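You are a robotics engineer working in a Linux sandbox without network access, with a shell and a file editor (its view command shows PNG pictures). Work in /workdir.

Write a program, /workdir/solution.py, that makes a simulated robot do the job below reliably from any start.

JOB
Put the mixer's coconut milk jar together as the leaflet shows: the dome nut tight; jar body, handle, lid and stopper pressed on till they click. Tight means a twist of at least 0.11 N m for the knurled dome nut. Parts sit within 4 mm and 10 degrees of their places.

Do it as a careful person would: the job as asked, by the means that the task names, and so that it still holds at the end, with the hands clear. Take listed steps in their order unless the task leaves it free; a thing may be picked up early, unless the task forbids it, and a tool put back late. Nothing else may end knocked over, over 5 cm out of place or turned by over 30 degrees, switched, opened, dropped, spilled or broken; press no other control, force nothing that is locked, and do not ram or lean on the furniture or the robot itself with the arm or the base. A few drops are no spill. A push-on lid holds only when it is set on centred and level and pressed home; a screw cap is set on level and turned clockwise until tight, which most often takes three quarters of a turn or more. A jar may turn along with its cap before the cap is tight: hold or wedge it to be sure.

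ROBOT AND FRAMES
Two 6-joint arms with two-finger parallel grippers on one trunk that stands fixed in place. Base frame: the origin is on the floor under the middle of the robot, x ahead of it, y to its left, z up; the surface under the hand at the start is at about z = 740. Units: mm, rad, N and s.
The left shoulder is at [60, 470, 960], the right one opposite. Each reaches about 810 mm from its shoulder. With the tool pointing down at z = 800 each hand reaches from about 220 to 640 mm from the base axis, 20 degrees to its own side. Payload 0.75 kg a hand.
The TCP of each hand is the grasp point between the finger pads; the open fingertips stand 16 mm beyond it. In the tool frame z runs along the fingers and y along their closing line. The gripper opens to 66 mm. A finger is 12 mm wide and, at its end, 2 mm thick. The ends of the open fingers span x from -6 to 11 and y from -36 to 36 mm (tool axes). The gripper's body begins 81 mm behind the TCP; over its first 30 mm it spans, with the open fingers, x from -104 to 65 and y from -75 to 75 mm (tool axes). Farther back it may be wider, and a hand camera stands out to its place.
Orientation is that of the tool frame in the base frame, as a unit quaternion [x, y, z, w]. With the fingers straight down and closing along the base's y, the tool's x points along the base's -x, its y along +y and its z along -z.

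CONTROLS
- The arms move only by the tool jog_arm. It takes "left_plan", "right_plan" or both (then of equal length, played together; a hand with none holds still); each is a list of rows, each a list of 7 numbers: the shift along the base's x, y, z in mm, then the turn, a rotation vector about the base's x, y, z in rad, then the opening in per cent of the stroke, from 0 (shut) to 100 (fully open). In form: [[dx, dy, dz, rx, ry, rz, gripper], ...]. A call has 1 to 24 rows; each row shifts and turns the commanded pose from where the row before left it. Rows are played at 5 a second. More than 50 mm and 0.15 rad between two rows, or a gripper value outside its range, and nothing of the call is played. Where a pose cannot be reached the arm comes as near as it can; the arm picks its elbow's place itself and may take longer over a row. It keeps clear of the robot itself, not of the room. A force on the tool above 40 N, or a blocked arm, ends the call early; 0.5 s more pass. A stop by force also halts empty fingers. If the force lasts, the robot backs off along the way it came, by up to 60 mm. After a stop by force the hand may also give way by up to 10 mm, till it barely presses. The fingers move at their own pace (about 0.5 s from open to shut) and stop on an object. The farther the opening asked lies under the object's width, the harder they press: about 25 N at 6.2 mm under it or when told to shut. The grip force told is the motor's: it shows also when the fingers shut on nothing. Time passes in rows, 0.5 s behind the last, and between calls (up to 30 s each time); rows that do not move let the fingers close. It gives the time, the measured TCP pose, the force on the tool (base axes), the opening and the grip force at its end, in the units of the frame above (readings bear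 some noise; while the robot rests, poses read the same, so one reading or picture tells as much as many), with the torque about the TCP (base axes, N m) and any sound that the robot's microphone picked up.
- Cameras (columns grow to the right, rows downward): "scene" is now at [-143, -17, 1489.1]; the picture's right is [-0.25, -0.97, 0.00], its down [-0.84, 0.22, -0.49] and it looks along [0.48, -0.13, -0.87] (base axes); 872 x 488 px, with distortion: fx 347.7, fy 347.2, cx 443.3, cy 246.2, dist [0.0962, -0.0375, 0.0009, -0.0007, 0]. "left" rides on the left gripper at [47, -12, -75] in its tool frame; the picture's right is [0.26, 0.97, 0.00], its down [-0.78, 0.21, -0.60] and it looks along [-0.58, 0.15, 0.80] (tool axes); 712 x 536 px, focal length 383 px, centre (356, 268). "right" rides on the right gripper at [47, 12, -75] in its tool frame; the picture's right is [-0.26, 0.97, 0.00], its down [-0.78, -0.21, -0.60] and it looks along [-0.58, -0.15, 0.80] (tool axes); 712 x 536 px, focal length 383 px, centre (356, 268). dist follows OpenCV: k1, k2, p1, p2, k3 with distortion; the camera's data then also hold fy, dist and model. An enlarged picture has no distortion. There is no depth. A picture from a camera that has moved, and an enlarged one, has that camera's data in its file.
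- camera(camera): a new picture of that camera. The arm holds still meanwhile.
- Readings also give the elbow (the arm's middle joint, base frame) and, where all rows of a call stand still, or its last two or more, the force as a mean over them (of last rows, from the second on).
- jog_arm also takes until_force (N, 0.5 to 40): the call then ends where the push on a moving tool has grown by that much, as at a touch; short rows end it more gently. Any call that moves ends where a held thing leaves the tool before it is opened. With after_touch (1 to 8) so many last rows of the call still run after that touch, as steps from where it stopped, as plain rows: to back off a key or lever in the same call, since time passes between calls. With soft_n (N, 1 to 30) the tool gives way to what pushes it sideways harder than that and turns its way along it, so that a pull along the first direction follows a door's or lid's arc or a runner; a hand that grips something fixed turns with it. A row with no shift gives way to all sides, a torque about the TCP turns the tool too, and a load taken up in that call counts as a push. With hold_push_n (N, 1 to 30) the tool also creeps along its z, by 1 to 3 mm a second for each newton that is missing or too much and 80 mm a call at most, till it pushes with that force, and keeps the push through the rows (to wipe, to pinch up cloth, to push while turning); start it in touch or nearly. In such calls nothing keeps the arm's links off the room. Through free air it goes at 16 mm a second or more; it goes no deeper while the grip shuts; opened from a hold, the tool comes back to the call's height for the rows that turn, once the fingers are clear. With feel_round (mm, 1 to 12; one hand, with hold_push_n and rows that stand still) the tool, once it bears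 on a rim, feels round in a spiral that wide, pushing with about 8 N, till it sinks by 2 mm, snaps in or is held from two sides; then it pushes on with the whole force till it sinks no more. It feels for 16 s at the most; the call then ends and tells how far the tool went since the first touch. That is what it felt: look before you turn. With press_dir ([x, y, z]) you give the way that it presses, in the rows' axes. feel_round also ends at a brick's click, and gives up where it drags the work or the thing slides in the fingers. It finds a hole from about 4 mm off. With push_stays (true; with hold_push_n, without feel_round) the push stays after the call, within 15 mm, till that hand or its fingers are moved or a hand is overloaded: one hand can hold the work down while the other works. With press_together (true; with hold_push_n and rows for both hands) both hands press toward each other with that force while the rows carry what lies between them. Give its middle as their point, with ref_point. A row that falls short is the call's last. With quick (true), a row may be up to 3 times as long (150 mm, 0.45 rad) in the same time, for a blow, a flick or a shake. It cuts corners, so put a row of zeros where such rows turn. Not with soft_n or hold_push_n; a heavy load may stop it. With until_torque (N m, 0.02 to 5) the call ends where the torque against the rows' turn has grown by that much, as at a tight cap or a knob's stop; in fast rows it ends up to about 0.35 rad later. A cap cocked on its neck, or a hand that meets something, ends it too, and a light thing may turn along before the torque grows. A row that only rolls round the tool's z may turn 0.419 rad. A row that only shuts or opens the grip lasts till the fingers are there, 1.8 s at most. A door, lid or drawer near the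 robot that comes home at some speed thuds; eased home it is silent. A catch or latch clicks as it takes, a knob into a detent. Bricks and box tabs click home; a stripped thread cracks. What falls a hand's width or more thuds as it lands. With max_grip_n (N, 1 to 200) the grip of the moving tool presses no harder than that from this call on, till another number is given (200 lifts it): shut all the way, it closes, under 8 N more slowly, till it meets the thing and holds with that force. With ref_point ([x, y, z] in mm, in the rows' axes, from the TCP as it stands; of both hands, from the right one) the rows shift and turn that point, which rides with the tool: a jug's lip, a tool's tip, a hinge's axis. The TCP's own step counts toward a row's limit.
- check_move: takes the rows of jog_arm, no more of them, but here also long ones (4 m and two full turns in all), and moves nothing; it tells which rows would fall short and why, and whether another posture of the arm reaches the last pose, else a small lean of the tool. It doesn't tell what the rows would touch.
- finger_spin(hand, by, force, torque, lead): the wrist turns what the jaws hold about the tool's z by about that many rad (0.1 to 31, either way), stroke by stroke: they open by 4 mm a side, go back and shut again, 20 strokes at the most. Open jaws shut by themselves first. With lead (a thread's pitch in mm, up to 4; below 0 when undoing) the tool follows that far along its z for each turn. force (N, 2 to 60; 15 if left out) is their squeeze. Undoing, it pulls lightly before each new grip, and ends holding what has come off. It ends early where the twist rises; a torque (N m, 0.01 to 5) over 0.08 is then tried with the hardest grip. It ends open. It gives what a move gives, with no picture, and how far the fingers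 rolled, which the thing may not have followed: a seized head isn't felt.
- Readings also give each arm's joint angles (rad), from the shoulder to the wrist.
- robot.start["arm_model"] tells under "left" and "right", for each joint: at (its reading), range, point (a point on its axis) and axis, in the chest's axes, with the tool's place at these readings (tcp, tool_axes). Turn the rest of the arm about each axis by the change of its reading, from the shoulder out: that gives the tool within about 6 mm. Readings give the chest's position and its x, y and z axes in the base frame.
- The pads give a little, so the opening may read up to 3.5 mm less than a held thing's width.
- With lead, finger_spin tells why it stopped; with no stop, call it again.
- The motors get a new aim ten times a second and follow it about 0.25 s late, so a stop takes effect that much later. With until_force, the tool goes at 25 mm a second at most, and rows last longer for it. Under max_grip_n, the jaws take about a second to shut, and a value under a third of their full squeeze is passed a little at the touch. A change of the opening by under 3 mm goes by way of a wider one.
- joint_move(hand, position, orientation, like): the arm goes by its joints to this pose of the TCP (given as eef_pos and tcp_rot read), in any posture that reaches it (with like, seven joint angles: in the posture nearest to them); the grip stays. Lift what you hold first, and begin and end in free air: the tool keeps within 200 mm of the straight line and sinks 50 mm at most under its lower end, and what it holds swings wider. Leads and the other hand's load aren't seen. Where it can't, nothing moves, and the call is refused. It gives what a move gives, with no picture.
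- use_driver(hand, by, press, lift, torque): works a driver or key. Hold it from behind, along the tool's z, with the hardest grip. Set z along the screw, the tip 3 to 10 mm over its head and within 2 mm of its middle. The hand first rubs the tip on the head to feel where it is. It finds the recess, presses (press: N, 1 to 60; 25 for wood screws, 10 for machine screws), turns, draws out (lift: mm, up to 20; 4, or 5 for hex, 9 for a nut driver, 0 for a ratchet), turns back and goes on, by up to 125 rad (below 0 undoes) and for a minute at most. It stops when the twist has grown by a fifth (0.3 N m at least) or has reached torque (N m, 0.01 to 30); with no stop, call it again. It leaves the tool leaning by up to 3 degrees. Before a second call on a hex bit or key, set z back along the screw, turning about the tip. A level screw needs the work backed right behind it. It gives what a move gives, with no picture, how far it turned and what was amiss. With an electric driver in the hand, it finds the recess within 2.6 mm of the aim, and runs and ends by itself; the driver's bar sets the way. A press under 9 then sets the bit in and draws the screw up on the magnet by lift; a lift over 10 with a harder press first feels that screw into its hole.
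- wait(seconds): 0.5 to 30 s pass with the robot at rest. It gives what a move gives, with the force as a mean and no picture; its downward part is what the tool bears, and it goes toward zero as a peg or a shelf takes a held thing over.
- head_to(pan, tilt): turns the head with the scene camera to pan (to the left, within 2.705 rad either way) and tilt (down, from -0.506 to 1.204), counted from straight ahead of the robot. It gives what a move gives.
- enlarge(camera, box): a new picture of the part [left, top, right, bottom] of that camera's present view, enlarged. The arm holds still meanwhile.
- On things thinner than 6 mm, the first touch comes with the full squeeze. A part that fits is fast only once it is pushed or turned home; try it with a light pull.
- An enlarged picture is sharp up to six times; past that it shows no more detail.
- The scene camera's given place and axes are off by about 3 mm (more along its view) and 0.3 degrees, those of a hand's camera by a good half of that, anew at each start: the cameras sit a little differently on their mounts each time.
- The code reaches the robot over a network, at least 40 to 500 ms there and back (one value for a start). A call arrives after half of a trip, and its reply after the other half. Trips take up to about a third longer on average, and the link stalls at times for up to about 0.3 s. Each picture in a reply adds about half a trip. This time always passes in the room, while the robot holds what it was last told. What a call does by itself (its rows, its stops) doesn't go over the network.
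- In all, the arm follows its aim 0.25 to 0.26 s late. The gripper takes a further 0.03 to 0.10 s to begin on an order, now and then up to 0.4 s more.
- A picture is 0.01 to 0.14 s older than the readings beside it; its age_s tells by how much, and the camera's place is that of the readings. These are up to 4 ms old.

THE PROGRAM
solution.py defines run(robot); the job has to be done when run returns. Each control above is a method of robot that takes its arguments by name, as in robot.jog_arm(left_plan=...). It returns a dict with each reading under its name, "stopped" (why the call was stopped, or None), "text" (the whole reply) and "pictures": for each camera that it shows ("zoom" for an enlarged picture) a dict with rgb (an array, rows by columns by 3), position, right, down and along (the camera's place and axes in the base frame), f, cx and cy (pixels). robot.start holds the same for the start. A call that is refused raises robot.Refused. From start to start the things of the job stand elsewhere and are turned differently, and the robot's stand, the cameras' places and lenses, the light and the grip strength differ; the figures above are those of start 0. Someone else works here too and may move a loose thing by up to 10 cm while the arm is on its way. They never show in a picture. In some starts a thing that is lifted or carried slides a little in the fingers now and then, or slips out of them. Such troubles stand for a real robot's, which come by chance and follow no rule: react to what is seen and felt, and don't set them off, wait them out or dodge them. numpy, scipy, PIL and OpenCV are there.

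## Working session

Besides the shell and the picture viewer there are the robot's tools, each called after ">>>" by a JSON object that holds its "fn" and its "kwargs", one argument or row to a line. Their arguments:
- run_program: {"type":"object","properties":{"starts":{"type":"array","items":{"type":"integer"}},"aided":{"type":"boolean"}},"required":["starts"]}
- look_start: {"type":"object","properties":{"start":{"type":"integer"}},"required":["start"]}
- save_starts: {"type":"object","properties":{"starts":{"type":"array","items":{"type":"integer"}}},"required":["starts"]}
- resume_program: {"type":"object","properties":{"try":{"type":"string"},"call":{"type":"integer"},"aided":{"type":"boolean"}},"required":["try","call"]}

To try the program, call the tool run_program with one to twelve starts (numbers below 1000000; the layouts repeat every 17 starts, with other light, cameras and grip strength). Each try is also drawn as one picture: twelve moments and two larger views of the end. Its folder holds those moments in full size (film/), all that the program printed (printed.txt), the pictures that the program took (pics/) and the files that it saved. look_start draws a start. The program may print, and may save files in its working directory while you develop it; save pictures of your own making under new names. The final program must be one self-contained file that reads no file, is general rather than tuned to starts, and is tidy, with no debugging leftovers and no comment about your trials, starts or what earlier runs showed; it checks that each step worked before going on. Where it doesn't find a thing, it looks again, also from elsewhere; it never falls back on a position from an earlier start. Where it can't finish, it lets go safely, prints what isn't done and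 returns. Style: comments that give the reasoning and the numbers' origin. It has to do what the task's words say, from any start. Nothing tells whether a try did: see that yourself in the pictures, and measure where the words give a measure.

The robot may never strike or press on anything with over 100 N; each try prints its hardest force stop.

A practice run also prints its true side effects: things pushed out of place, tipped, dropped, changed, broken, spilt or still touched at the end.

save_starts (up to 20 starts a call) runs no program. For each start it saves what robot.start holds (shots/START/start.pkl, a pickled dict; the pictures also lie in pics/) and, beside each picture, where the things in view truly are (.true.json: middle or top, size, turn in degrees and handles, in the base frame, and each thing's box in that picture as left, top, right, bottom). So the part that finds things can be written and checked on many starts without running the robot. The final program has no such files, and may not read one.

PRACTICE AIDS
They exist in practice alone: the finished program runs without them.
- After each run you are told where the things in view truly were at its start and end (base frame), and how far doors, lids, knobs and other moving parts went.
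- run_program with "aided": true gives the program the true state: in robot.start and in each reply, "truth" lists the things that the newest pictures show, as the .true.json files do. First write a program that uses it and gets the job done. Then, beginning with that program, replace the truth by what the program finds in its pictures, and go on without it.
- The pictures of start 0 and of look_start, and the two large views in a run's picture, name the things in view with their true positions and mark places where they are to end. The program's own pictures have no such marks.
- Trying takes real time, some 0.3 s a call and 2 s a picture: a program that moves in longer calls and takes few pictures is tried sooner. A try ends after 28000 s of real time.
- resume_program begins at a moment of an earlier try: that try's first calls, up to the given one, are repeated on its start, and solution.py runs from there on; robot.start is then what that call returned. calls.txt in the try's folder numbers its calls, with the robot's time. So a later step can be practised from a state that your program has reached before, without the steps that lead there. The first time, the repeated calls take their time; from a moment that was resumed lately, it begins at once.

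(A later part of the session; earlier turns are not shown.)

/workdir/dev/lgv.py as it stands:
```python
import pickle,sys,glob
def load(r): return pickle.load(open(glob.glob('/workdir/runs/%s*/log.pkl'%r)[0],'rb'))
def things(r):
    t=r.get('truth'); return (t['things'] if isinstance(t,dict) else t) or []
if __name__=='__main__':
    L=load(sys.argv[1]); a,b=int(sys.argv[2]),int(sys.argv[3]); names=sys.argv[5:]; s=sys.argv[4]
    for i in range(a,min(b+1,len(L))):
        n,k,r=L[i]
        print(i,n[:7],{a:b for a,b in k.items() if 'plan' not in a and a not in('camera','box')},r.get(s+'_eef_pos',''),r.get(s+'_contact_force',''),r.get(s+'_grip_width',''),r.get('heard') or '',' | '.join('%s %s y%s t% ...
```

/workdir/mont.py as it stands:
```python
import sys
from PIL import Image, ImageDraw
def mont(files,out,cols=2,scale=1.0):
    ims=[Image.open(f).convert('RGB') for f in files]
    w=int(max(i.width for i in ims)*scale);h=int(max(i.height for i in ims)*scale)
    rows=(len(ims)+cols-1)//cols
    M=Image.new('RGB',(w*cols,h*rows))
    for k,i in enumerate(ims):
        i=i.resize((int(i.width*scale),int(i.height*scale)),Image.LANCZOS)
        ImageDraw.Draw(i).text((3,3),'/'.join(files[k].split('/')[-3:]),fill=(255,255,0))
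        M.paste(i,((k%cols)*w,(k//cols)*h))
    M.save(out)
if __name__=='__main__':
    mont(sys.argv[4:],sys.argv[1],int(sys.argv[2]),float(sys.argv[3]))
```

```bash
cd /workdir; cut -c1-260 runs/040_start31/log.txt | head -90
```

```text
===== body #152 t0
[cp body call 152]
 PLAN handle 0.8s cost 15.3 [('r', 18, 49, 10, [380.0, -73.0], [0.0, 0.0, 1.0])]
 PLAN handle 0.7s cost 15.2 [('r', 18, 49, 10, [317.0, -138.0], [0.0, 0.0, 1.0])]
 PLAN handle 1.0s cost 27.3 [('l', 62, 41, 41, [462.0, 111.0], [0.9, 0.0, 0.5]), ('r', 20, 29, 30, [382.0, -201.0], [0.0, 0.0, 1.0])]
 PLAN handle 0.6s cost 15.3 [('r', 18, 49, 10, [445.0, -136.0], [0.0, 0.0, 1.0])]
  L1 #154 l 0.3mm 0.3d | foot 0.95/74 1.1mm 0.7d | body 0.82/113 0.8mm 1.2d  
 INSPECT L2 #157 9s body [496.  13. 805.] y162 t0 -> [496.  13. 805.] y162 t0 ['0.74 t0', '0.68 t0', '0.68 t0', '0.64 t0']  TRUE r body [492, 14, 804] y162.0 t0
 PLAN body 2.3s cost 8.0 [('r', 115, 8, 7, [380.0, -138.0], [0.0, 0.0, 1.0])]
  L3 #161 r 0.8mm 0.1d | foot 0.94/42 0.3mm 0.2d | body 0.80/153 1.7mm 0.5d  
  L4 #163 r 1.3mm 0.3d | foot 0.93/58 1.1mm 0.0d | body 0.64/104 2.8mm 1.8d  
  L5 #166 r 0.3mm 0.1d | foot 0.85/49 0.5mm 0.1d | body 0.58/97 0.8mm 1.4d  
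  L6 #171 r 0.7mm 0.2d | foot 0.92/113 0.1mm 0.1d | body 0.53/159 2.2mm 1.0d  
  L7 #174 r 0.4mm 0.0d | foot 0.93/96 0.3mm 0.1d | body 0.59/156 0.2mm 0.5d  
 TOOK w3.9 q [ 0.81  0.93  0.7  -0.    1.42 -1.85] inhand [ 0.7 -1.4  4.2  0.4 -0.3  0.7] [496.  14. 823.] y164 t0  TRUE r body [491, 12, 829] y161.0 t1
  L8 #177 r 0.7mm 0.3d | foot 0.50/147 0.6mm 0.1d | body 0.59/146 1.0mm 0.6d off [  2.9  -0.6 104.7] rot [-0.8  0.   0.5]  TRUE r foot [376, -137, 779] y0.0 t0 | r body [367, -140, 939] y177.0 t1
 INSERT q [ 0.72  0.13  1.64  0.04  1.28 -2.22]
[cp in_body call 177]
  L9 #179 r 0.4mm 0.2d | foot 0.63/149 1.4mm 0.0d | body 0.59/147 0.2mm 0.5d off [  1.1  -1.7 104.6] rot [-1.1  0.2  0.1]  TRUE r foot [376, -137, 779] y0.0 t0 | r body [367, -140, 939] y177.0 t1
  L10 #182 r 0.7mm 0.2d | foot 0.69/161 1.7mm 0.3d | body 0.61/144 0.1mm 0.4d off [ 3.1  2.4 98.6] rot [ 0.  -0.1 -0.6]  TRUE r foot [376, -137, 779] y0.0 t0 | r body [369, -137, 933] y176.0 t0
  L11 #185 r 0.1mm 0.1d | foot 0.64/157 0.4mm 0.2d | body 0.60/146 0.2mm 0.4d off [-0.2 -0.1 99.1] rot [-0.2  0.1 -0.3]  TRUE r foot [376, -137, 779] y0.0 t0 | r body [366, -140, 934] y177.0 t0
  L12 #188 r 0.2mm 0.1d | foot 0.59/171 0.3mm 0.2d | body 0.57/145 0.3mm 0.3d off [-1.  -0.3 84.2] rot [-0.1  0.2 -0.4]  TRUE r foot [376, -137, 779] y0.0 t0 | r body [365, -140, 918] y178.0 t0
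  L13 #191 r 0.4mm 0.2d | foot 0.73/157 0.4mm 0.6d | body 0.30/122 0.2mm 0.3d off [-2. -1. 14.] rot [ 0.3 -0.1  0. ]  TRUE r foot [376, -137, 779] y0.0 t0 | r body [364, -141, 848] y178.0 t0
  L14 #194 r 0.3mm 0.0d | foot 0.62/165 0.3mm 0.0d | body 0.42/83 0.3mm 0.4d off [-17.6   1.5  20. ] rot [ 3.4 11.6  2. ]  TRUE r foot [376, -137, 779] y0.0 t0 | r body [364, -141, 847] y178.0 t0
  L15 #200 r 0.4mm 0.1d | foot 0.60/167 0.3mm 0.0d | body 0.20/106 0.1mm 0.8d off [ 0.4 -0.7 20.3] rot [-0.2 -1.1 -0.1]  TRUE r foot [376, -137, 779] y0.0 t0 | r body [366, -139, 848] y177.0 t7
  L16 #203 r 0.5mm 0.1d | foot 0.63/136 1.1mm 1.0d | body 0.35/111 0.4mm 0.3d off [14.1 -3.7 18.2] rot [ -2.7 -10.9  -0.8]  TRUE r foot [376, -137, 779] y0.0 t0 | r body [366, -139, 848] y177.0 t7
  L17 #208 r 0.6mm 0.1d | foot 0.75/169 1.4mm 1.3d | body 0.35/114 0.5mm 0.8d off [ 2.1  0.  19.4] rot [ 0.5  0.4 -1.9]  TRUE r foot [376, -137, 779] y0.0 t0 | r body [364, -139, 853] y177.0 t4
  L18 #211 r 0.1mm 0.1d | foot 0.73/171 0.1mm 0.1d | body 0.37/112 0.4mm 0.6d off [ 1.9  0.3 19.8] rot [ 0.7  0.6 -2.4]  TRUE r foot [376, -137, 779] y0.0 t0 | r body [364, -138, 853] y177.0 t4
  L19 #214 r 0.1mm 0.1d | foot 0.65/166 0.5mm 0.1d | body 0.39/115 0.6mm 0.5d off [2.1 1.2 6. ] rot [ 0.1 -0.3  0.2]  TRUE r foot [376, -137, 779] y0.0 t0 | r body [362, -138, 838] y180.0 t4
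  L20 #217 r 0.1mm 0.1d | foot 0.57/161 0.4mm 0.1d | body 0.52/91 0.6mm 0.3d off [ 7.5 -0.1  6.4] rot [ 0.4 -0.6 -0.2]  TRUE r foot [376, -137, 779] y0.0 t0 | r body [362, -138, 838] y180.0 t4
  L21 #220 r 0.3mm 0.2d | foot 0.64/158 0.5mm 0.3d | body 0.30/124 0.7mm 0.4d off [ 0.6 -2.  14.5] rot [ 0.   0.1 -0.7]  TRUE r foot [376, -137, 779] y0.0 t0 | r body [358, -139, 848] y179.0 t3
  L22 #223 r 0.3mm 0.1d | foot 0.64/158 1.3mm 0.2d | body 0.45/108 0.5mm 0.5d off [-3.1 -1.4 18.6] rot [-0.6  1.   0.9]  TRUE r foot [376, -137, 779] y0.0 t0 | r body [359, -138, 850] y179.0 t2
  L23 #228 r 0.2mm 0.1d | foot 0.74/153 1.3mm 0.1d | body 0.42/112 0.4mm 0.4d off [-1.3 -1.5 18.2] rot [-0.1  0.3  0.1]  TRUE r foot [376, -137, 779] y0.0 t0 | r body [360, -138, 848] y178.0 t2
  L24 #231 r 0.1mm 0.1d | foot 0.75/153 0.3mm 0.0d | body 0.43/112 0.3mm 0.5d off [-1.1 -1.4 18.3] rot [0.  0.7 0.4]  TRUE r foot [376, -137, 779] y0.0 t0 | r body [360, -138, 848] y178.0 t2
  L25 #237 r 0.2mm 0.0d | foot 0.81/150 0.7mm 0.0d | body 0.41/114 0.7mm 0.8d off [-0.2 -0.2 19.3] rot [0.2 0.7 0.7]  TRUE r foot [376, -137, 779] y0.0 t0 | r body [361, -136, 849] y178.0 t2
  L26 #240 r 0.1mm 0.0d | foot 0.82/149 0.1mm 0.1d | body 0.70/104 0.7mm 0.6d off [-4.6 -2.  19.3] rot [-1.1  0.6  0.7]  TRUE r foot [376, -137, 779] y0.0 t0 | r body [361, -136, 849] y178.0 t2
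  L27 #243 r 0.3mm 0.0d | foot 0.77/140 2.0mm 0.8d | body 0.29/75 0.2mm 1.4d off [ 1.6 -2.7  3.7] rot [0.4 1.  1. ]  TRUE r foot [376, -134, 779] y-1.0 t0 | r body [366, -134, 836] y177.0 t6
  L28 #246 r 0.1mm 0.0d | foot 0.86/157 0.8mm 0.3d | body 0.51/84 0.9mm 0.5d off [-17.2   1.4  11.1] rot [ 3.9 12.2  2.5]  TRUE r foot [376, -134, 779] y-1.0 t0 | r body [366, -134, 836] y177.0 t6
  L29 #249 r 0.2mm 0.1d | foot 0.67/157 0.3mm 0.4d | body 0.35/104 0.2mm 0.4d off [-0.8  0.3 14.2] rot [-0.3 -0.4  0.5]  TRUE r foot [377, -134, 779] y-1.0 t0 | r body [368, -133, 836] y177.0 t6
  L30 #252 r 0.1mm 0.0d | foot 0.66/148 0.3mm 0.1d | body 0.40/109 0.3mm 0.3d off [ 4.6 -1.4 16.1] rot [ 0.1 -1.8  0.6]  TRUE r foot [377, -134, 779] y-1.0 t0 | r body [368, -133, 836] y177.0 t6
  L31 #258 r 0.2mm 0.1d | foot 0.81/155 0.3mm 0.1d | body 0.65/103 3.2mm 1.7d off [ 2.1 -2.9 16.1] rot [-0.9 -1.1  0.2]  TRUE r foot [377, -134, 779] y-1.0 t0 | r body [367, -132, 837] y175.0 t5
  L32 #264 r 0.3mm 0.1d | foot 0.83/153 1.0mm 0.4d | body 0.68/99 0.4mm 0.3d off [ 1.8 -0.5 17.2] rot [-0.2 -1.2  0.6]  TRUE r foot [377, -133, 779] y-1.0 t0 | r body [367, -129, 838] y175.0 t5
  L33 #267 r 0.3mm 0.0d | foot 0.11/150 1.3mm 1.2d | body 0.23/98 0.2mm 0.2d off [1.5 2.8 9.2] rot [ 0.7 -0.7 -1.1]  TRUE r foot [381, -124, 779] y-3.0 t0 | r body [370, -124, 834] y174.0 t7
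  L34 #270 r 0.2mm 0.1d | foot 0.22/180 1.9mm 0.5d | body 0.39/77 0.1mm 0.6d off [-16.3   5.4   9.6] rot [2.9 7.9 0.6]  TRUE r foot [381, -124, 779] y-4.0 t0 | r body [370, -123, 834] y173.0 t8
SETBACK #270 the foot is not where it was @ ['fit_part', 'insert', 'watch', 'expect']
SURVEY L35 #278 foot [ 386. -124.  779.] y86 t0; bush [ 292. -341.  763.] y-91 t0; four-a [ 293. -471.  763.] y-90 t0; spacer [ 357. -340.  763.] y-89 t0; two-ar [ 373. -471.  763.] y-90 t0; nut [ 506. -448.  762.] y0 t0; handle [ 285. -188.  753.] y131 t59; l
===== body #278 t376
 PLAN handle 1.0s cost 16.1 [('r', 18, 49, 10, [390.0, -60.0], [0.0, 0.0, 1.0])]
 PLAN handle 1.1s cost 14.4 [('r', 19, 39, 20, [322.0, -120.0], [0.0, 0.0, 1.0])]
 PLAN handle 0.9s cost 15.3 [('r', 18, 49, 10, [382.0, -189.0], [0.0, 0.0, 1.0])]
 PLAN handle 0.9s cost 15.4 [('r', 18, 49, 10, [450.0, -129.0], [0.0, 0.0, 1.0])]
 PLAN body 4.2s cost 7.4 [('r', 115, 26, 7, [386.0, -124.0], [0.0, 0.0, 1.0])]
  L36 #281 r 0.5mm 0.3d | foot 0.74/121 0.8mm 0.1d | body 0.26/103 0.1mm 0.2d off [ -2.1   0.8 102.9] rot [-0.5  0.4  0.3]  TRUE r foot [381, -124, 779] y-4.0 t0 | r body [380, -122, 925] y171.0 t14
  L37 #284 r 0.5mm 0.1d | foot 0.89/104 0.6mm 0.1d | body 0.67/118 0.6mm 0.7d off [ 19.9  -4.3 101.5] rot [ -3.8 -13.3  -2.7]  TRUE r foot [381, -124, 779] y-4.0 t0 | r body [381, -121, 925] y171.0 t14
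 INSERT q [ 0.96  0.08  1.83 -0.44  1.02 -1.69]
[cp in_body call 284]
  L38 #286 r 0.3mm 0.0d | foot 0.89/106 0.1mm 0.1d | body 0.68/116 0.1mm 0.4d off [ 20.1  -4.1 101.6] rot [ -3.8 -13.5  -3. ]  TRUE r foot [381, -124, 779] y-4.0 t0 | r body [381, -121, 925] y171.0 t14
  L39 #289 r 0.6mm 0.3d | foot 0.77/195 0.8mm 0.3d | body 0.68/102 0.7mm 0.6d off [-0.1 -0.9 95.4] rot [ 0.1  0.1 -1.2]  TRUE r foot [381, -124, 779] y-4.0 t0 | r body [372, -122, 922] y173.0 t1
  L40 #292 r 0.6mm 0.1d | foot 0.71/216 0.9mm 0.2d | body 0.56/94 0.4mm 0.4d off [ 1.5 -1.2 83.1] rot [-0.2  0.2 -0.4]  TRUE r foot [381, -124, 779] y-4.0 t0 | r body [373, -122, 910] y174.0 t0
  L41 #295 r 0.4mm 0.2d | foot 0.84/187 0.5mm 0.1d | body 0.78/92 1.6mm 0.9d off [-1.2  0.1 12.2] rot [-0.6  0.1  0.7]  TRUE r foot [381, -124, 779] y-4.0 t0 | r body [370, -120, 841] y174.0 t0
  L42 #300 r 0.6mm 0.2d | foot 0.87/184 0.3mm 0.2d | body 0.79/97 0.3mm 0.3d off [ 0.1  0.6 12. ] rot [-0.2  0.1 -0.3]  TRUE r foot [381, -124, 779] y-4.0 t0 | r body [372, -120, 841] y174.0 t0
  L43 #303 r 0.6mm 0.1d | foot 0.77/150 4.0mm 1.8d | body 0.55/65 0.7mm 0.8d off [ 0.4 -2.3  4.3] rot [ 0.6 -0.5  1.1]  TRUE r foot [383, -120, 779] y-5.0 t0 | r body [373, -118, 835] y173.0 t4
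  press 5 [ 1.6 -1.9  7.1] [ 366.1 -168.1  882.4] w 3.9  TRUE r foot [386, -114, 779] y-7.0 t0 | r body [375, -113, 834] y172.0 t3
  #306 heard: snap [array([ 3.5, -2.8, 11.2])]
  press 10 [ 3.5 -2.8 11.2] [ 366.4 -165.7  881.7] w 3.7  TRUE r foot [386, -113, 779] y-7.0 t0 | r body [375, -112, 831] y172.0 t1
  L44 #313 r 2.0mm 0.1d | foot 0.67/410 4.5mm 1.9d | body 0.71/402 1.2mm 1.6d off [-0.1  1.1  0.3] rot [ 0.6  0.3 -1.5]  TRUE r foot [386, -113, 779] y-7.0 t0 | r body [375, -112, 831] y172.0 t0
 DONE ((np.float64(0.7054292117766844), np.float64(402.3499999999997)), 1.185023453287953, 0.6419647869116235)  TRUE r foot [386, -113, 779] y-7.0 t0 | r body [375, -112, 831] y172.0 t0
===== handle #313 t433
[cp hand call 313]
  L45 #315 r 0.8mm 0.2d | body 0.74/21 0.1mm 0.1d | handle 0.96/77 2.5mm 0.7d  
 INSPECT L46 #318 5s handle [ 283. -188.  753.] y131 t59 -> [ 283. -189.  755.] y131 t59 ['0.82 t59', '0.81 t59', '0.42 t173', '0.37 t87']  TRUE handle [279, -187, 755] y131.0 t59
 PLAN handle 1.0s cost 14.4 [('r', 19, 39, 20, [327.0, -105.0], [0.0, 0.0, 1.0])]
  L47 #321 r 0.4mm 0.2d | body 0.54/19 0.1mm 0.2d | handle 0.97/292 2.0mm 0.6d  
  L48 #323 r 0.9mm 0.1d | handle 0.97/69 0.7mm 0.6d  
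  L49 #327 r 0.2mm 0.0d | handle 0.89/72 0.4mm 0.8d  
  L50 #332 r 0.2mm 0.0d | handle 0.79/230 1.2mm 1.1d  
 TOOK w19.5 q [ 0.46  0.5   2.02  0.75  1.02 -2.42] inhand [-0.6 -0.6 -0.6  0.5 -0.1 -1.2] [ 281. -187.  779.] y132 t58  TRUE handle [277, -187, 781] y129.0 t59
  L51 #335 r 0.9mm 0.2d | body 0.69/118 0.1mm 0.6d | handle 0.80/222 0.1mm 0.9d off [ 1.1  0.3 51.4] rot [-0.1  0.3 -1.3]  TRUE r body [375, -112, 831] y172.0 t0 | handle [297, -99, 887] y170.0 t1
 INSERT q [ 1.13  0.31  1.64 -0.41  1.15 -1.72]
[cp in_hand call 335]
  L52 #338 r 0.1mm 0.1d | body 0.66/158 0.1mm 0.1d | handle 0.85/218 0.3mm 0.2d off [ 0.8  0.1 51.6] rot [-0.2  0.4 -1.5]  TRUE r body [375, -112, 831] y172.0 t0 | handle [296, -99, 886] y170.0 t1
  L53 #342 r 0.2mm 0.1d | body 0.72/122 0.3mm 0.2d | handle 0.84/204 0.3mm 0.3d off [ 0.4  0.  24.4] rot [0.3 0.1 0.3]  TRUE r body [375, -112, 831] y172.0 t0 | handle [296, -100, 859] y171.0 t1
  L54 #349 r 0.1mm 0.1d | body 0.76/121 0.3mm 0.4d | handle 0.83/208 0.1mm 0.1d off [-0.3 -1.8 24.4] rot [0.1 0.1 0. ]  TRUE r body [375, -112, 831] y172.0 t0 | handle [296, -101, 859] y171.0 t1
  L55 #356 r 0.1mm 0.0d | body 0.76/125 0.2mm 0.2d | handle 0.83/210 0.1mm 0.1d off [ 0.4  0.7 25.4] rot [ 0.6 -0.1 -0.1]  TRUE r body [375, -112, 831] y172.0 t0 | handle [297, -99, 859] y171.0 t1
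  L56 #360 r 0.1mm 0.0d | body 0.73/117 0.2mm 0.2d | handle 0.78/206 0.2mm 0.3d off [ 0.4  0.1 10.6] rot [-0.2  0.4 -0. ]  TRUE r body [375, -112, 831] y172.0 t0 | handle [296, -100, 844] y171.0 t1
  press 5 [-1.2  3.5 10.3] [ 312.1 -100.9  880.5] w 19.5  TRUE r body [375, -112, 831] y172.0 t0 | handle [297, -99, 836] y171.0 t1
  #363 heard: snap [array([-3.2,  3.2, 15. ])]
  press 10 [-3.2  3.2 15. ] [ 312.2 -101.3  880.4] w 19.5  TRUE r body [375, -112, 831] y172.0 t0 | handle [297, -100, 835] y171.0 t0
  #364 heard: pop [array([0.2, 0. , 0. ])]
  L57 #370 r 0.2mm 0.1d | body 0.81/129 0.1mm 0.1d | handle 0.90/201 3.5mm 1.0d off [ 0.6 -0.   3.6] rot [-0.4  1.   0. ]  TRUE r body [375, -112, 831] y172.0 t0 | handle [297, -100, 837] y172.0 t0
```

```bash
cd /workdir; cut -c1-260 runs/040_start31/log.txt | sed -n 91,140p; python dev/lgv.py 040 208 218 right handle body; cd runs/040_start31; python /workdir/mont.py /tmp/m.png 2 0.62 look012.jpg look013.jpg look014.jpg look026.jpg look056.jpg look057.jpg
```

```text
SETBACK #370 the handle is not in its seat @ ['fit_part', 'confirm']
SURVEY L58 #379 foot [ 391. -114.  779.] y83 t0; bush [ 292. -341.  763.] y-92 t0; four-a [ 291. -471.  763.] y-90 t0; spacer [ 356. -341.  763.] y-91 t0; two-ar [ 371. -472.  763.] y-90 t0; nut [ 505. -449.  762.] y1 t0; handle [ 302. -100.  837.] y172 t1; li
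===== handle #379 t516
  L59 #381 r 1.5mm 0.1d | body 0.56/82 0.1mm 0.2d | handle 0.91/69 1.0mm 1.9d off [0.3 0.1 2.2] rot [-0.8 -0.  -0.8]  TRUE r body [375, -112, 831] y172.0 t0 | handle [297, -100, 837] y172.0 t0
 INSPECT L60 #384 10s handle [302. -99. 835.] y170 t1 -> [320. -60. 797.] y178 t4 ['0.47 t4', '0.39 t4', '0.37 t3', '0.37 t3']  TRUE handle [297, -100, 837] y172.0 t0
 PLAN handle 1.4s cost 22.4 [('r', 189, 29, 29, [540.0, -96.0], [0.9, 0.0, 0.5]), ('r', 17, 59, 0, [327.0, -103.0], [0.0, 0.0, 1.0])]
  L61 #387 r 0.4mm 0.2d | body 0.56/120 0.2mm 0.2d | handle 0.43/210 9.6mm 4.5d  
  L62 #389 r 0.4mm 0.2d | body 0.73/56 0.1mm 0.2d | handle 0.43/93 0.9mm 0.4d  
  #392 heard: snap []
  L63 #393 r 0.4mm 0.2d | body 0.74/22 0.1mm 0.1d | handle 0.39/114 2.5mm 2.4d  
SETBACK #399 the fingers missed the handle @ ['fit_part', 'fetch', 'take']
SURVEY L64 #408 foot [ 402. -113.  779.] y84 t0; bush [ 292. -340.  763.] y-92 t0; four-a [ 291. -470.  763.] y-90 t0; spacer [ 357. -340.  763.] y-91 t0; two-ar [ 371. -470.  763.] y-90 t0; nut [ 504. -449.  762.] y1 t0; handle [ 316. -121.  783.] y-14 t0; li
===== handle #408 t568
  L65 #410 r 0.6mm 0.3d | body 0.65/97 0.1mm 0.5d | handle 0.12/81 1.0mm 0.1d  
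 INSPECT L66 #413 10s handle [ 315. -121.  783.] y-14 t0 -> [290. -76. 788.] y99 t3 ['0.50 t3', '0.42 t5', '0.39 t176', '0.37 t87']  TRUE handle [307, -114, 835] y-178.0 t0
 PLAN handle 1.3s cost 12.9 [('r', 19, 23, 20, [338.0, -110.0], [0.0, 0.0, 1.0])]
  L67 #416 r 0.4mm 0.2d | body 0.36/77 0.2mm 0.6d | handle 0.09/203 10.1mm 2.3d  
SETBACK #416 the handle is not where it was @ ['fit_part', 'fetch', 'take', 'expect']
SURVEY L68 #425 foot [ 403. -112.  779.] y93 t0; bush [ 292. -340.  763.] y-92 t0; four-a [ 291. -470.  763.] y-90 t0; spacer [ 356. -340.  763.] y-91 t0; two-ar [ 371. -471.  763.] y-90 t0; nut [ 505. -449.  762.] y1 t0; handle [ 343. -122.  783.] y-179 t0; l
===== handle #425 t608
  L69 #427 r 0.4mm 0.1d | body 0.71/132 0.2mm 0.4d | handle 0.00/64 0.0mm 0.0d  
 INSPECT L70 #430 10s handle [ 343. -123.  783.] y-179 t0 -> [ 408. -139.  766.] y155 t90 ['0.54 t91', '0.40 t4', '0.36 t90', '0.37 t93']  TRUE handle [307, -114, 835] y-178.0 t0
SETBACK #430 no hand has a way to bring the handle to its place @ ['fit_part', 'fetch', 'plan']
SURVEY L71 #439 foot [ 402. -112.  779.] y93 t0; bush [ 292. -340.  763.] y-92 t0; four-a [ 291. -470.  763.] y-90 t0; spacer [ 357. -340.  763.] y-91 t0; two-ar [ 371. -470.  763.] y-90 t0; nut [ 504. -448.  762.] y1 t0; handle [ 408. -139.  766.] y33 t90; li
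===== handle #439 t641
  L72 #441 r 0.4mm 0.1d | body 0.75/152 0.3mm 0.6d | handle 0.02/5 0.6mm 0.1d  
 INSPECT L73 #444 7s handle [ 407. -139.  766.] y158 t90 -> [ 406. -136.  766.] y-17 t90 ['0.69 t89', '0.50 t90', '0.37 t93', '0.37 t92']  TRUE handle [307, -114, 835] y-178.0 t0
SETBACK #444 no hand has a way to bring the handle to its place @ ['fit_part', 'fetch', 'plan']
SURVEY L74 #453 foot [ 402. -112.  779.] y93 t0; bush [ 291. -340.  763.] y-92 t0; four-a [ 291. -470.  763.] y-90 t0; spacer [ 356. -340.  763.] y-91 t0; two-ar [ 371. -470.  763.] y-90 t0; nut [ 504. -448.  762.] y1 t0; handle [ 407. -136.  766.] y68 t90; li
===== handle #453 t669
  L75 #455 r 0.2mm 0.2d | body 0.78/155 0.3mm 0.1d  
 INSPECT L76 #458 9s handle [ 407. -136.  766.] y68 t90 -> [ 407. -136.  766.] y112 t90 ['0.68 t90', '0.61 t91', '0.39 t89', '0.42 t90']  TRUE handle [307, -114, 835] y-178.0 t0
SETBACK #458 no hand has a way to bring the handle to its place @ ['fit_part', 'fetch', 'plan']
Traceback (most recent call last):
  File "solution.py", line 2052, in run
    try: main(RB)
         ~~~~^^^^
  File "solution.py", line 2125, in main
    link,H=restore('039_start31','body'); steps_from(H,'body')
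                                          ~~~~~~~~~~^^^^^^^^^^
  File "solution.py", line 2122, in steps_from
    for step in STEPS[k:][:only]: H.attempt(H.fit_part,step)
                                  ~~~~~~~~~^^^^^^^^^^^^^^^^^
  File "solution.py", line 1996, in attempt
    return action(*arguments)
  File "solution.py", line 2066, in <lambda>
    orig=getattr(cls,name); setattr(cls,name,lambda *a,**k:f(orig,*a,**k))
                                                           ~^^^^^^^^^^^^^
  File "solution.py", line 2116, in _
    try: o(H,step)
208 enlarge {}      body [375.0, -112.0, 831.0] y172.0 t0 | andle [296.0, -100.0, 844.0] y171.0 t1
209 jog_arm {} [311.0, -100.2, 881.6] [0.6, -0.7, 7.9] 19.5   body [375.0, -112.0, 831.0] y172.0 t0 | andle [297.0, -99.0, 836.0] y171.0 t0
210 jog_arm {} [311.1, -100.3, 881.5] [-1.2, 3.5, 10.3] 19.5   body [375.0, -112.0, 831.0] y172.0 t0 | andle [297.0, -99.0, 836.0] y171.0 t1
211 jog_arm {} [311.2, -100.7, 881.4] [-3.2, 3.2, 15.0] 19.5 snap  body [375.0, -112.0, 831.0] y172.0 t0 | andle [297.0, -100.0, 835.0] y171.0 t0
212 jog_arm {} [311.2, -100.7, 881.5] [0.2, 0.0, 0.0] 19.5 pop  body [375.0, -112.0, 831.0] y172.0 t0 | andle [297.0, -100.0, 835.0] y171.0 t0
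213 jog_arm {} [310.8, -100.9, 881.9] [0.1, -0.5, -1.4] 29.1   body [375.0, -112.0, 831.0] y172.0 t0 | andle [297.0, -100.0, 837.0] y172.0 t0
214 jog_arm {} [299.7, -97.9, 911.1] [-0.4, 0.0, -3.9] 29.1   body [375.0, -112.0, 831.0] y172.0 t0 | andle [297.0, -100.0, 837.0] y172.0 t0
215 jog_arm {} [299.2, -97.6, 951.8] [-0.7, 0.6, -3.4] 29.1   body [375.0, -112.0, 831.0] y172.0 t0 | andle [297.0, -100.0, 837.0] y172.0 t0
216 camera {}      body [375.0, -112.0, 831.0] y172.0 t0 | andle [297.0, -100.0, 837.0] y172.0 t0
217 enlarge {}      body [375.0, -112.0, 831.0] y172.0 t0 | andle [297.0, -100.0, 837.0] y172.0 t0
218 enlarge {}      body [375.0, -112.0, 831.0] y172.0 t0 | andle [297.0, -100.0, 837.0] y172.0 t0
```

View /tmp/m.png

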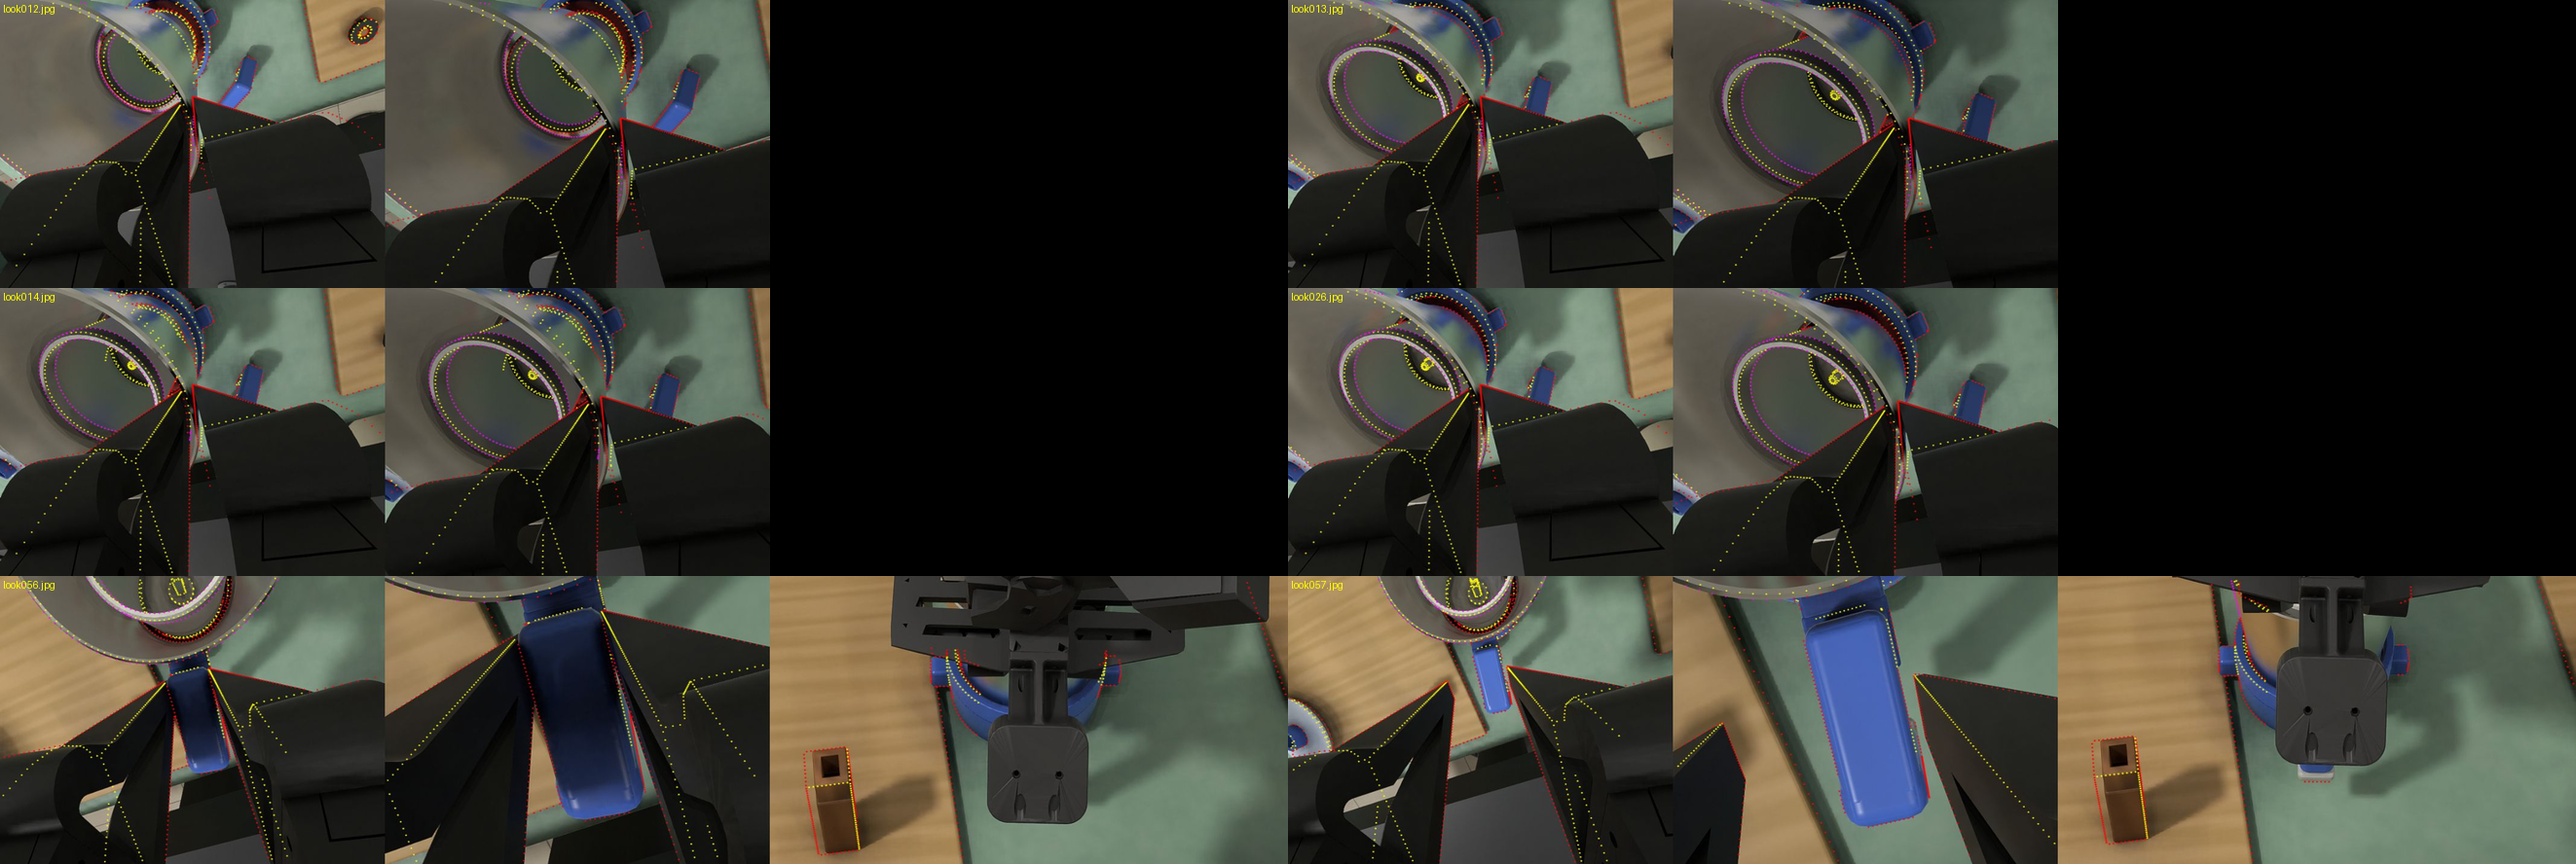

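```bash
cd /workdir/runs/040_start31; ls pics | head -5; ls pics | wc -l; ls pics | grep -E "^(18[5-9]|19[0-5]|03[5-9]|04[0-3])" | grep png; cat /workdir/dev/dbg.py; cat /workdir/dev/s20_solids.py
```

```text
175_zoom.json
175_zoom.png
178_left.json
178_left.png
179_left.json
380
185_right.png
186_zoom.png
188_right.png
191_right.png
import json,glob,pickle,os
def load_pic(path,camera=None):
    d=json.load(open(path[:-4]+'.json')); d['rgb']=cv2.imread(path)[:,:,::-1].copy()
    if camera is None: camera=Thing('cam',[],camera_pose(d))
    return Picture(d,camera)
def draw(pic,things,scene,scale=1,crop=None,spacing=5):
    e=Edges(pic,things,scene,spacing); im=pic.rgb[:,:,::-1].copy()
    px=pic.project(e.in_camera()) if len(e.local) else np.zeros((0,2))
    if crop is not None:
        x0,y0,x1,y1=[int(v) for v in crop]; x0=max(x0,0);y0=max(y0,0); im=im[y0:y1,x0:x1]; px=px-[x0,y0]
    im=cv2.resize(im,None,fx=scale,fy=scale,interpolation=cv2.INTER_CUBIC)
    for p,c,a in zip(px,e.crease,e.any_step):
        q=((p+0.5)*scale-0.5)*16
        cv2.circle(im,(int(q[0]),int(q[1])),14,(0,255,255) if c else ((255,0,255) if a else (0,0,255)),-1,cv2.LINE_AA,4)
    return im
def tile(ims,cols,path,scale=1):
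    ims=[cv2.resize(i,None,fx=scale,fy=scale,interpolation=cv2.INTER_AREA) for i in ims]
    h=max(i.shape[0] for i in ims);w=max(i.shape[1] for i in ims);rows=(len(ims)+cols-1)//cols
    M=np.zeros((h*rows,w*cols,3),np.uint8)
    for k,i in enumerate(ims): M[k//cols*h:k//cols*h+i.shape[0],k%cols*w:k%cols*w+i.shape[1]]=i
    cv2.imwrite(path,M)
np.set_printoptions(precision=2,suppress=True,linewidth=200)
def plot(panels,cols,path,w=800,h=170):
    "panels: list of lists of 1-d series"
    ims=[]; col=[(0,0,0),(0,0,255),(255,0,0),(0,150,0)]
    for S in panels:
        im=np.full((h,w,3),255,np.uint8); lo=min(np.min(s) for s in S); hi=max(np.max(s) for s in S)+1e-9
        st=10**np.floor(np.log10((hi-lo)/1.5))
        for g in np.arange(np.ceil(lo/st)*st,hi,st):
            y=int(h-6-(g-lo)/(hi-lo)*(h-12)); cv2.line(im,(0,y),(w,y),(210,210,210)); cv2.putText(im,'%g'%g,(0,y),0,.3,(90,90,90))
        for s,c in zip(S,col):
            P=np.c_[np.linspace(25,w-5,len(s)),h-6-(np.array(s)-lo)/(hi-lo)*(h-12)].astype(np.int32)
            cv2.polylines(im,[P],False,c,1,cv2.LINE_AA)
            for p in P: cv2.circle(im,tuple(map(int,p)),2,c,-1)
        cv2.rectangle(im,(0,0),(w-1,h-1),(0,0,0)); ims.append(im)
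    tile(ims,cols,path)
# ---------------------------------------------------------------------------
# Solids. Every part is modelled from two kinds: turned ones and convex ones.
# Each can tell where a ray meets it and which edges a camera would see.
# ---------------------------------------------------------------------------
GREEN, WOOD, BLUE, RED, WHITE, BLACK, BRASS, BROWN, STEEL, FINGER = range(10)


class Lathe:
    """A solid of revolution about z from its (radius, height) outline, taken anticlockwise."""

    def __init__(self, material, outline, at=(0, 0)):
        self.material = material
        self.at = np.array([at[0], at[1], 0.0])
        self.a = np.array(outline, float)
        self.b = np.roll(self.a, -1, axis=0)
        along = unit(self.b - self.a)
        self.normal = np.c_[along[:, 1], -along[:, 0]]
        bend = np.sum(self.normal * np.roll(self.normal, 1, axis=0), axis=1)
        self.crease = (self.a[:, 0] > 0) & (bend < 0.999)
        self.sharp = bend < 0.8
        low, high = self.a[:, 1].min(), self.a[:, 1].max()
        self.centre = self.at + [0, 0, (low + high) / 2]
        self.radius = float(np.hypot(self.a[:, 0].max(), (high - low) / 2))

    def hit(self, eye, rays):
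        """Distance along each unit ray to the surface; inf where it misses."""
        o = eye - self.at
        dx, dy, dz = (rays[:, k, None] for k in range(3))
        (r0, z0), (r1, z1) = self.a.T, self.b.T
        flat = np.abs(z1 - z0) < 1e-6
        slope = (r1 - r0) / np.where(flat, 1, z1 - z0)
        base = r0 + slope * (o[2] - z0)
        qa = dx * dx + dy * dy - (slope * dz) ** 2
        qb = o[0] * dx + o[1] * dy - base * slope * dz
        qc = o[0] ** 2 + o[1] ** 2 - base ** 2
        with np.errstate(all="ignore"):
            root = np.sqrt(qb * qb - qa * qc)
            best = np.full(qa.shape, np.inf)
            for t in ((-qb - root) / qa, (-qb + root) / qa):
                z = o[2] + t * dz
                best = np.where(~flat & (t > 0) & ((z - z0) * (z - z1) <= 0), np.minimum(best, t), best)
            t = (z0 - o[2]) / dz
            r = np.hypot(o[0] + t * dx, o[1] + t * dy)
            best = np.where(flat & (t > 0) & ((r - r0) * (r - r1) <= 0), t, best)
        return best.min(axis=1)

    def edges(self, eye, spacing):
        """Points and tangents of the outline and the sharp creases as seen from the eye."""
        o = eye - self.at
        reach, bearing = np.hypot(o[0], o[1]) + 1e-9, np.arctan2(o[1], o[0])
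        points, tangents = [], []
        for k in np.flatnonzero(self.crease):
            r, z = self.a[k]
            phi = np.linspace(0, 2 * np.pi, int(np.clip(2 * np.pi * r / spacing, 12, 120)), endpoint=False)
            facing = [n[0] * (reach * np.cos(phi - bearing) - r) + n[1] * (o[2] - z) > 0
                      for n in (self.normal[k - 1], self.normal[k])]
            phi = phi[(facing[0] != facing[1]) | (facing[0] & self.sharp[k])]
            points.append(np.c_[r * np.cos(phi), r * np.sin(phi), np.full(len(phi), z)])
            tangents.append(np.c_[-np.sin(phi), np.cos(phi), np.zeros(len(phi))])
        for a, b, n in zip(self.a, self.b, self.normal):
            count = min(int(norm(b - a) / spacing), 40)
            if n[0] < 0.1 or count == 0:
                continue
            cosine = (a[0] - n[1] * (o[2] - a[1]) / n[0]) / reach
            if abs(cosine) < 1:
                for phi in bearing + np.arccos(cosine) * np.array([1, -1]):
                    ends = np.outer([a[0], b[0]], heading(phi)) + np.outer([a[1], b[1]], EZ)
                    points.append(ends[0] + np.outer((np.arange(count) + 0.5) / count, ends[1] - ends[0]))
                    tangents.append(np.tile(unit(ends[1] - ends[0]), (count, 1)))
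        return np.vstack(points) + self.at, np.vstack(tangents), None

    def surface(self, spacing):
        """Points on the surface, each with its normal scaled by the area it stands for."""
        points, normals = [], []
        for a, b, n in zip(self.a, self.b, self.normal):
            count = int(norm(b - a) / spacing) + 1
            for r, z in a + np.outer(np.arange(count) / count, b - a):
                phi = np.linspace(0, 2 * np.pi, int(2 * np.pi * r / spacing) + 1, endpoint=False)
                area = 2 * np.pi * (r + (b[0] - a[0]) / count / 2) * norm(b - a) / count / len(phi)
                points.append(np.c_[r * np.cos(phi), r * np.sin(phi), np.full(len(phi), z)])
                normals.append(area * np.c_[n[0] * np.cos(phi), n[0] * np.sin(phi), np.full(len(phi), n[1])])
        return np.vstack(points) + self.at, np.vstack(normals)


class Hull:
    """The convex hull of some points, grown by a rounding radius."""

    def __init__(self, material, corners, rounding=0.0):
        self.material, self.rounding = material, rounding
        self.corners = np.array(corners, float)
        hull = ConvexHull(self.corners)
        self.planes = hull.equations[np.unique(hull.equations.round(5), axis=0, return_index=True)[1]]
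        ends, normals = [], []
        for face, (simplex, neighbours) in enumerate(zip(hull.simplices, hull.neighbors)):
            for k, other in enumerate(neighbours):
                pair = hull.equations[[face, other], :3]
                if other > face and pair[0] @ pair[1] < 0.9999:
                    ends.append(self.corners[np.sort(np.delete(simplex, k))])
                    normals.append(pair)
        self.ends, self.normals = np.array(ends), np.array(normals)
        self.centre = self.corners.mean(axis=0)
        self.radius = float(np.linalg.norm(self.corners - self.centre, axis=1).max() + rounding)
        # For rays, a bevel along each edge stands in for the rounding.
        bevels = unit(self.normals.sum(axis=1))
        bevels = np.c_[bevels, -np.sum(bevels * self.ends[:, 0], axis=1)]
        self.bounds = np.vstack([self.planes, bevels]) if rounding > 1.6 else self.planes

    def hit(self, eye, rays):
        height = self.bounds[:, :3] @ eye + self.bounds[:, 3] - self.rounding
        rate = rays @ self.bounds[:, :3].T
        t = -height / np.where(np.abs(rate) < 1e-12, 1e-12, rate)
        enter = np.where(rate < 0, t, -np.inf).max(axis=1)
        leave = np.where(rate >= 0, t, np.inf).min(axis=1)
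        return np.where((enter < leave) & (enter > 0), enter, np.inf)

    def edges(self, eye, spacing):
        """Points, tangents and outward directions (zero at a crease) of the visible edges."""
        facing = np.einsum("ekj,ej->ek", self.normals, eye - self.ends[:, 0]) > self.rounding
        outline = facing[:, 0] != facing[:, 1]
        square = np.sum(self.normals[:, 0] * self.normals[:, 1], axis=1) < 0.5
        crease = facing.all(axis=1) & square & (self.rounding < 1.0)
        points, tangents, outward = [np.zeros((0, 3))], [np.zeros((0, 3))], [np.zeros((0, 3))]
        for k in np.flatnonzero(outline | crease):
            a, b = self.ends[k]
            count = min(int(norm(b - a) / spacing + 0.7), 60)
            if count:
                out = unit(self.normals[k].sum(axis=0))
                if outline[k]:
                    side = unit(np.cross(b - a, a - eye))
                    out = side * np.sign(side @ out)
                points.append(a + self.rounding * out + np.outer((np.arange(count) + 0.5) / count, b - a))
                tangents.append(np.tile(unit(b - a), (count, 1)))
                outward.append(np.tile(out * outline[k], (count, 1)))
        return np.vstack(points), np.vstack(tangents), np.vstack(outward)

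    def surface(self, spacing):
        """As for a turned solid; each face is taken to be a rectangle."""
        points, normals = [], []
        for plane in self.planes:
            face = self.corners[np.abs(self.corners @ plane[:3] + plane[3]) < 1e-3]
            sides = sorted(face - face[0], key=norm)[1:3]
            sizes = [norm(side) + self.rounding for side in sides]
            u, v = np.meshgrid(*[np.linspace(0, 1, int(size / spacing + 1.7)) for size in sizes])
            points.append(face[0] + self.rounding * plane[:3] + np.outer(u, sides[0]) + np.outer(v, sides[1]))
            normals.append(np.tile(plane[:3] * sizes[0] * sizes[1] / u.size, (u.size, 1)))
        return np.vstack(points), np.vstack(normals)


def box(material, xs, ys, zs, rounding=0.0, yaw=0.0):
    spans = [(low + rounding, high - rounding) for low, high in (xs, ys, zs)]
    corners = np.array([[x, y, z] for x in spans[0] for y in spans[1] for z in spans[2]])
    return Hull(material, corners @ rot(EZ * yaw).T, rounding)


def wire(material, a, b, radius):
    """A level rod from a to b."""
    side = np.cross(unit(np.subtract(b, a)), EZ)
    return Hull(material, [end + 0.01 * (i * side + j * EZ) for end in (a, b) for i in (-1, 1) for j in (-1, 1)], radius)


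def ring(material, inner, outer, low, high, at=(0, 0)):
    return Lathe(material, [(inner, low), (outer, low), (outer, high), (inner, high)], at)
```

View /workdir/runs/040_start31/look013.jpg

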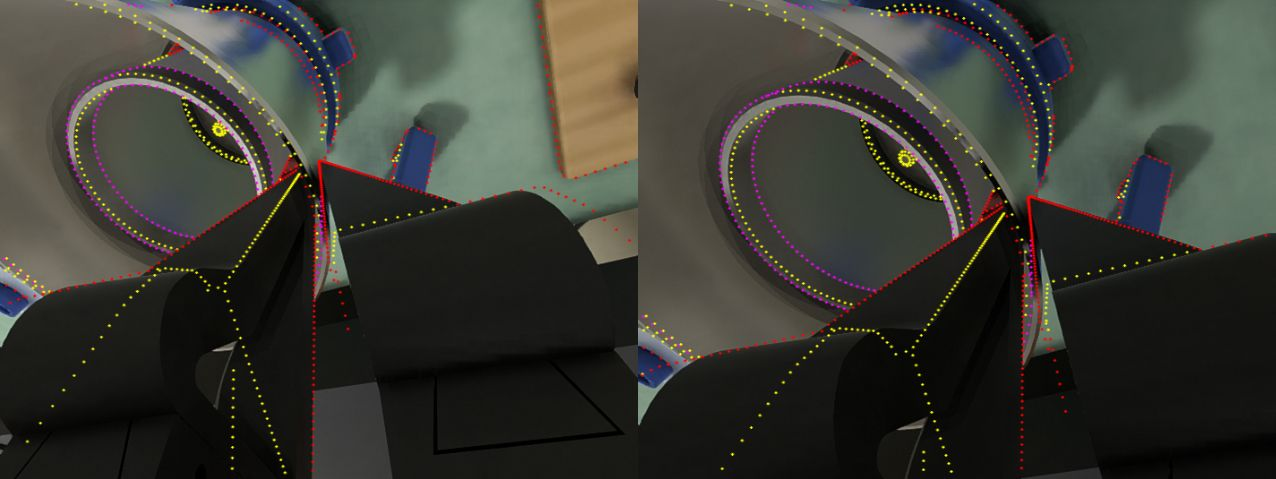

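```bash
cd /workdir/runs/040_start31; grep -n "enlarge\|camera" calls.txt | sed -n 1,3p; ls pics | grep png | head -24 | tr '\n' ' '; python - <<'E'
import cv2,numpy as np,glob
f=sorted(glob.glob('pics/*.png'))
ims=[cv2.imread(f[i]) for i in (2,3,12,13)]
print([i.shape for i in ims],[f[i] for i in (2,3,12,13)])
ims=[cv2.resize(np.clip(255*(i/255.)**0.6,0,255).astype(np.uint8),(900,int(900*i.shape[0]/i.shape[1]))) for i in ims]
M=np.zeros((1360,1800,3),np.uint8)
for k,i in enumerate(ims): M[k//2*680:k//2*680+i.shape[0],k%2*900:k%2*900+900]=i
cv2.imwrite('/tmp/m.png',M)
E
```

```text
4:4 3.8 s camera
7:7 10.7 s enlarge
8:8 11.1 s enlarge
175_zoom.png 178_left.png 179_left.png 180_zoom.png 181_zoom.png 185_right.png 186_zoom.png 188_right.png 191_right.png 196_right.png 197_zoom.png 198_right.png 199_right.png 200_zoom.png 202_right.png 203_zoom.png 204_right.png 205_zoom.png 208_right.png 209_zoom.png 211_right.png 212_zoom.png 214_right.png 215_zoom.png [(536, 712, 3), (536, 712, 3), (536, 712, 3), (536, 712, 3)] ['pics/179_left.png', 'pics/180_zoom.png', 'pics/199_right.png', 'pics/200_zoom.png']
```

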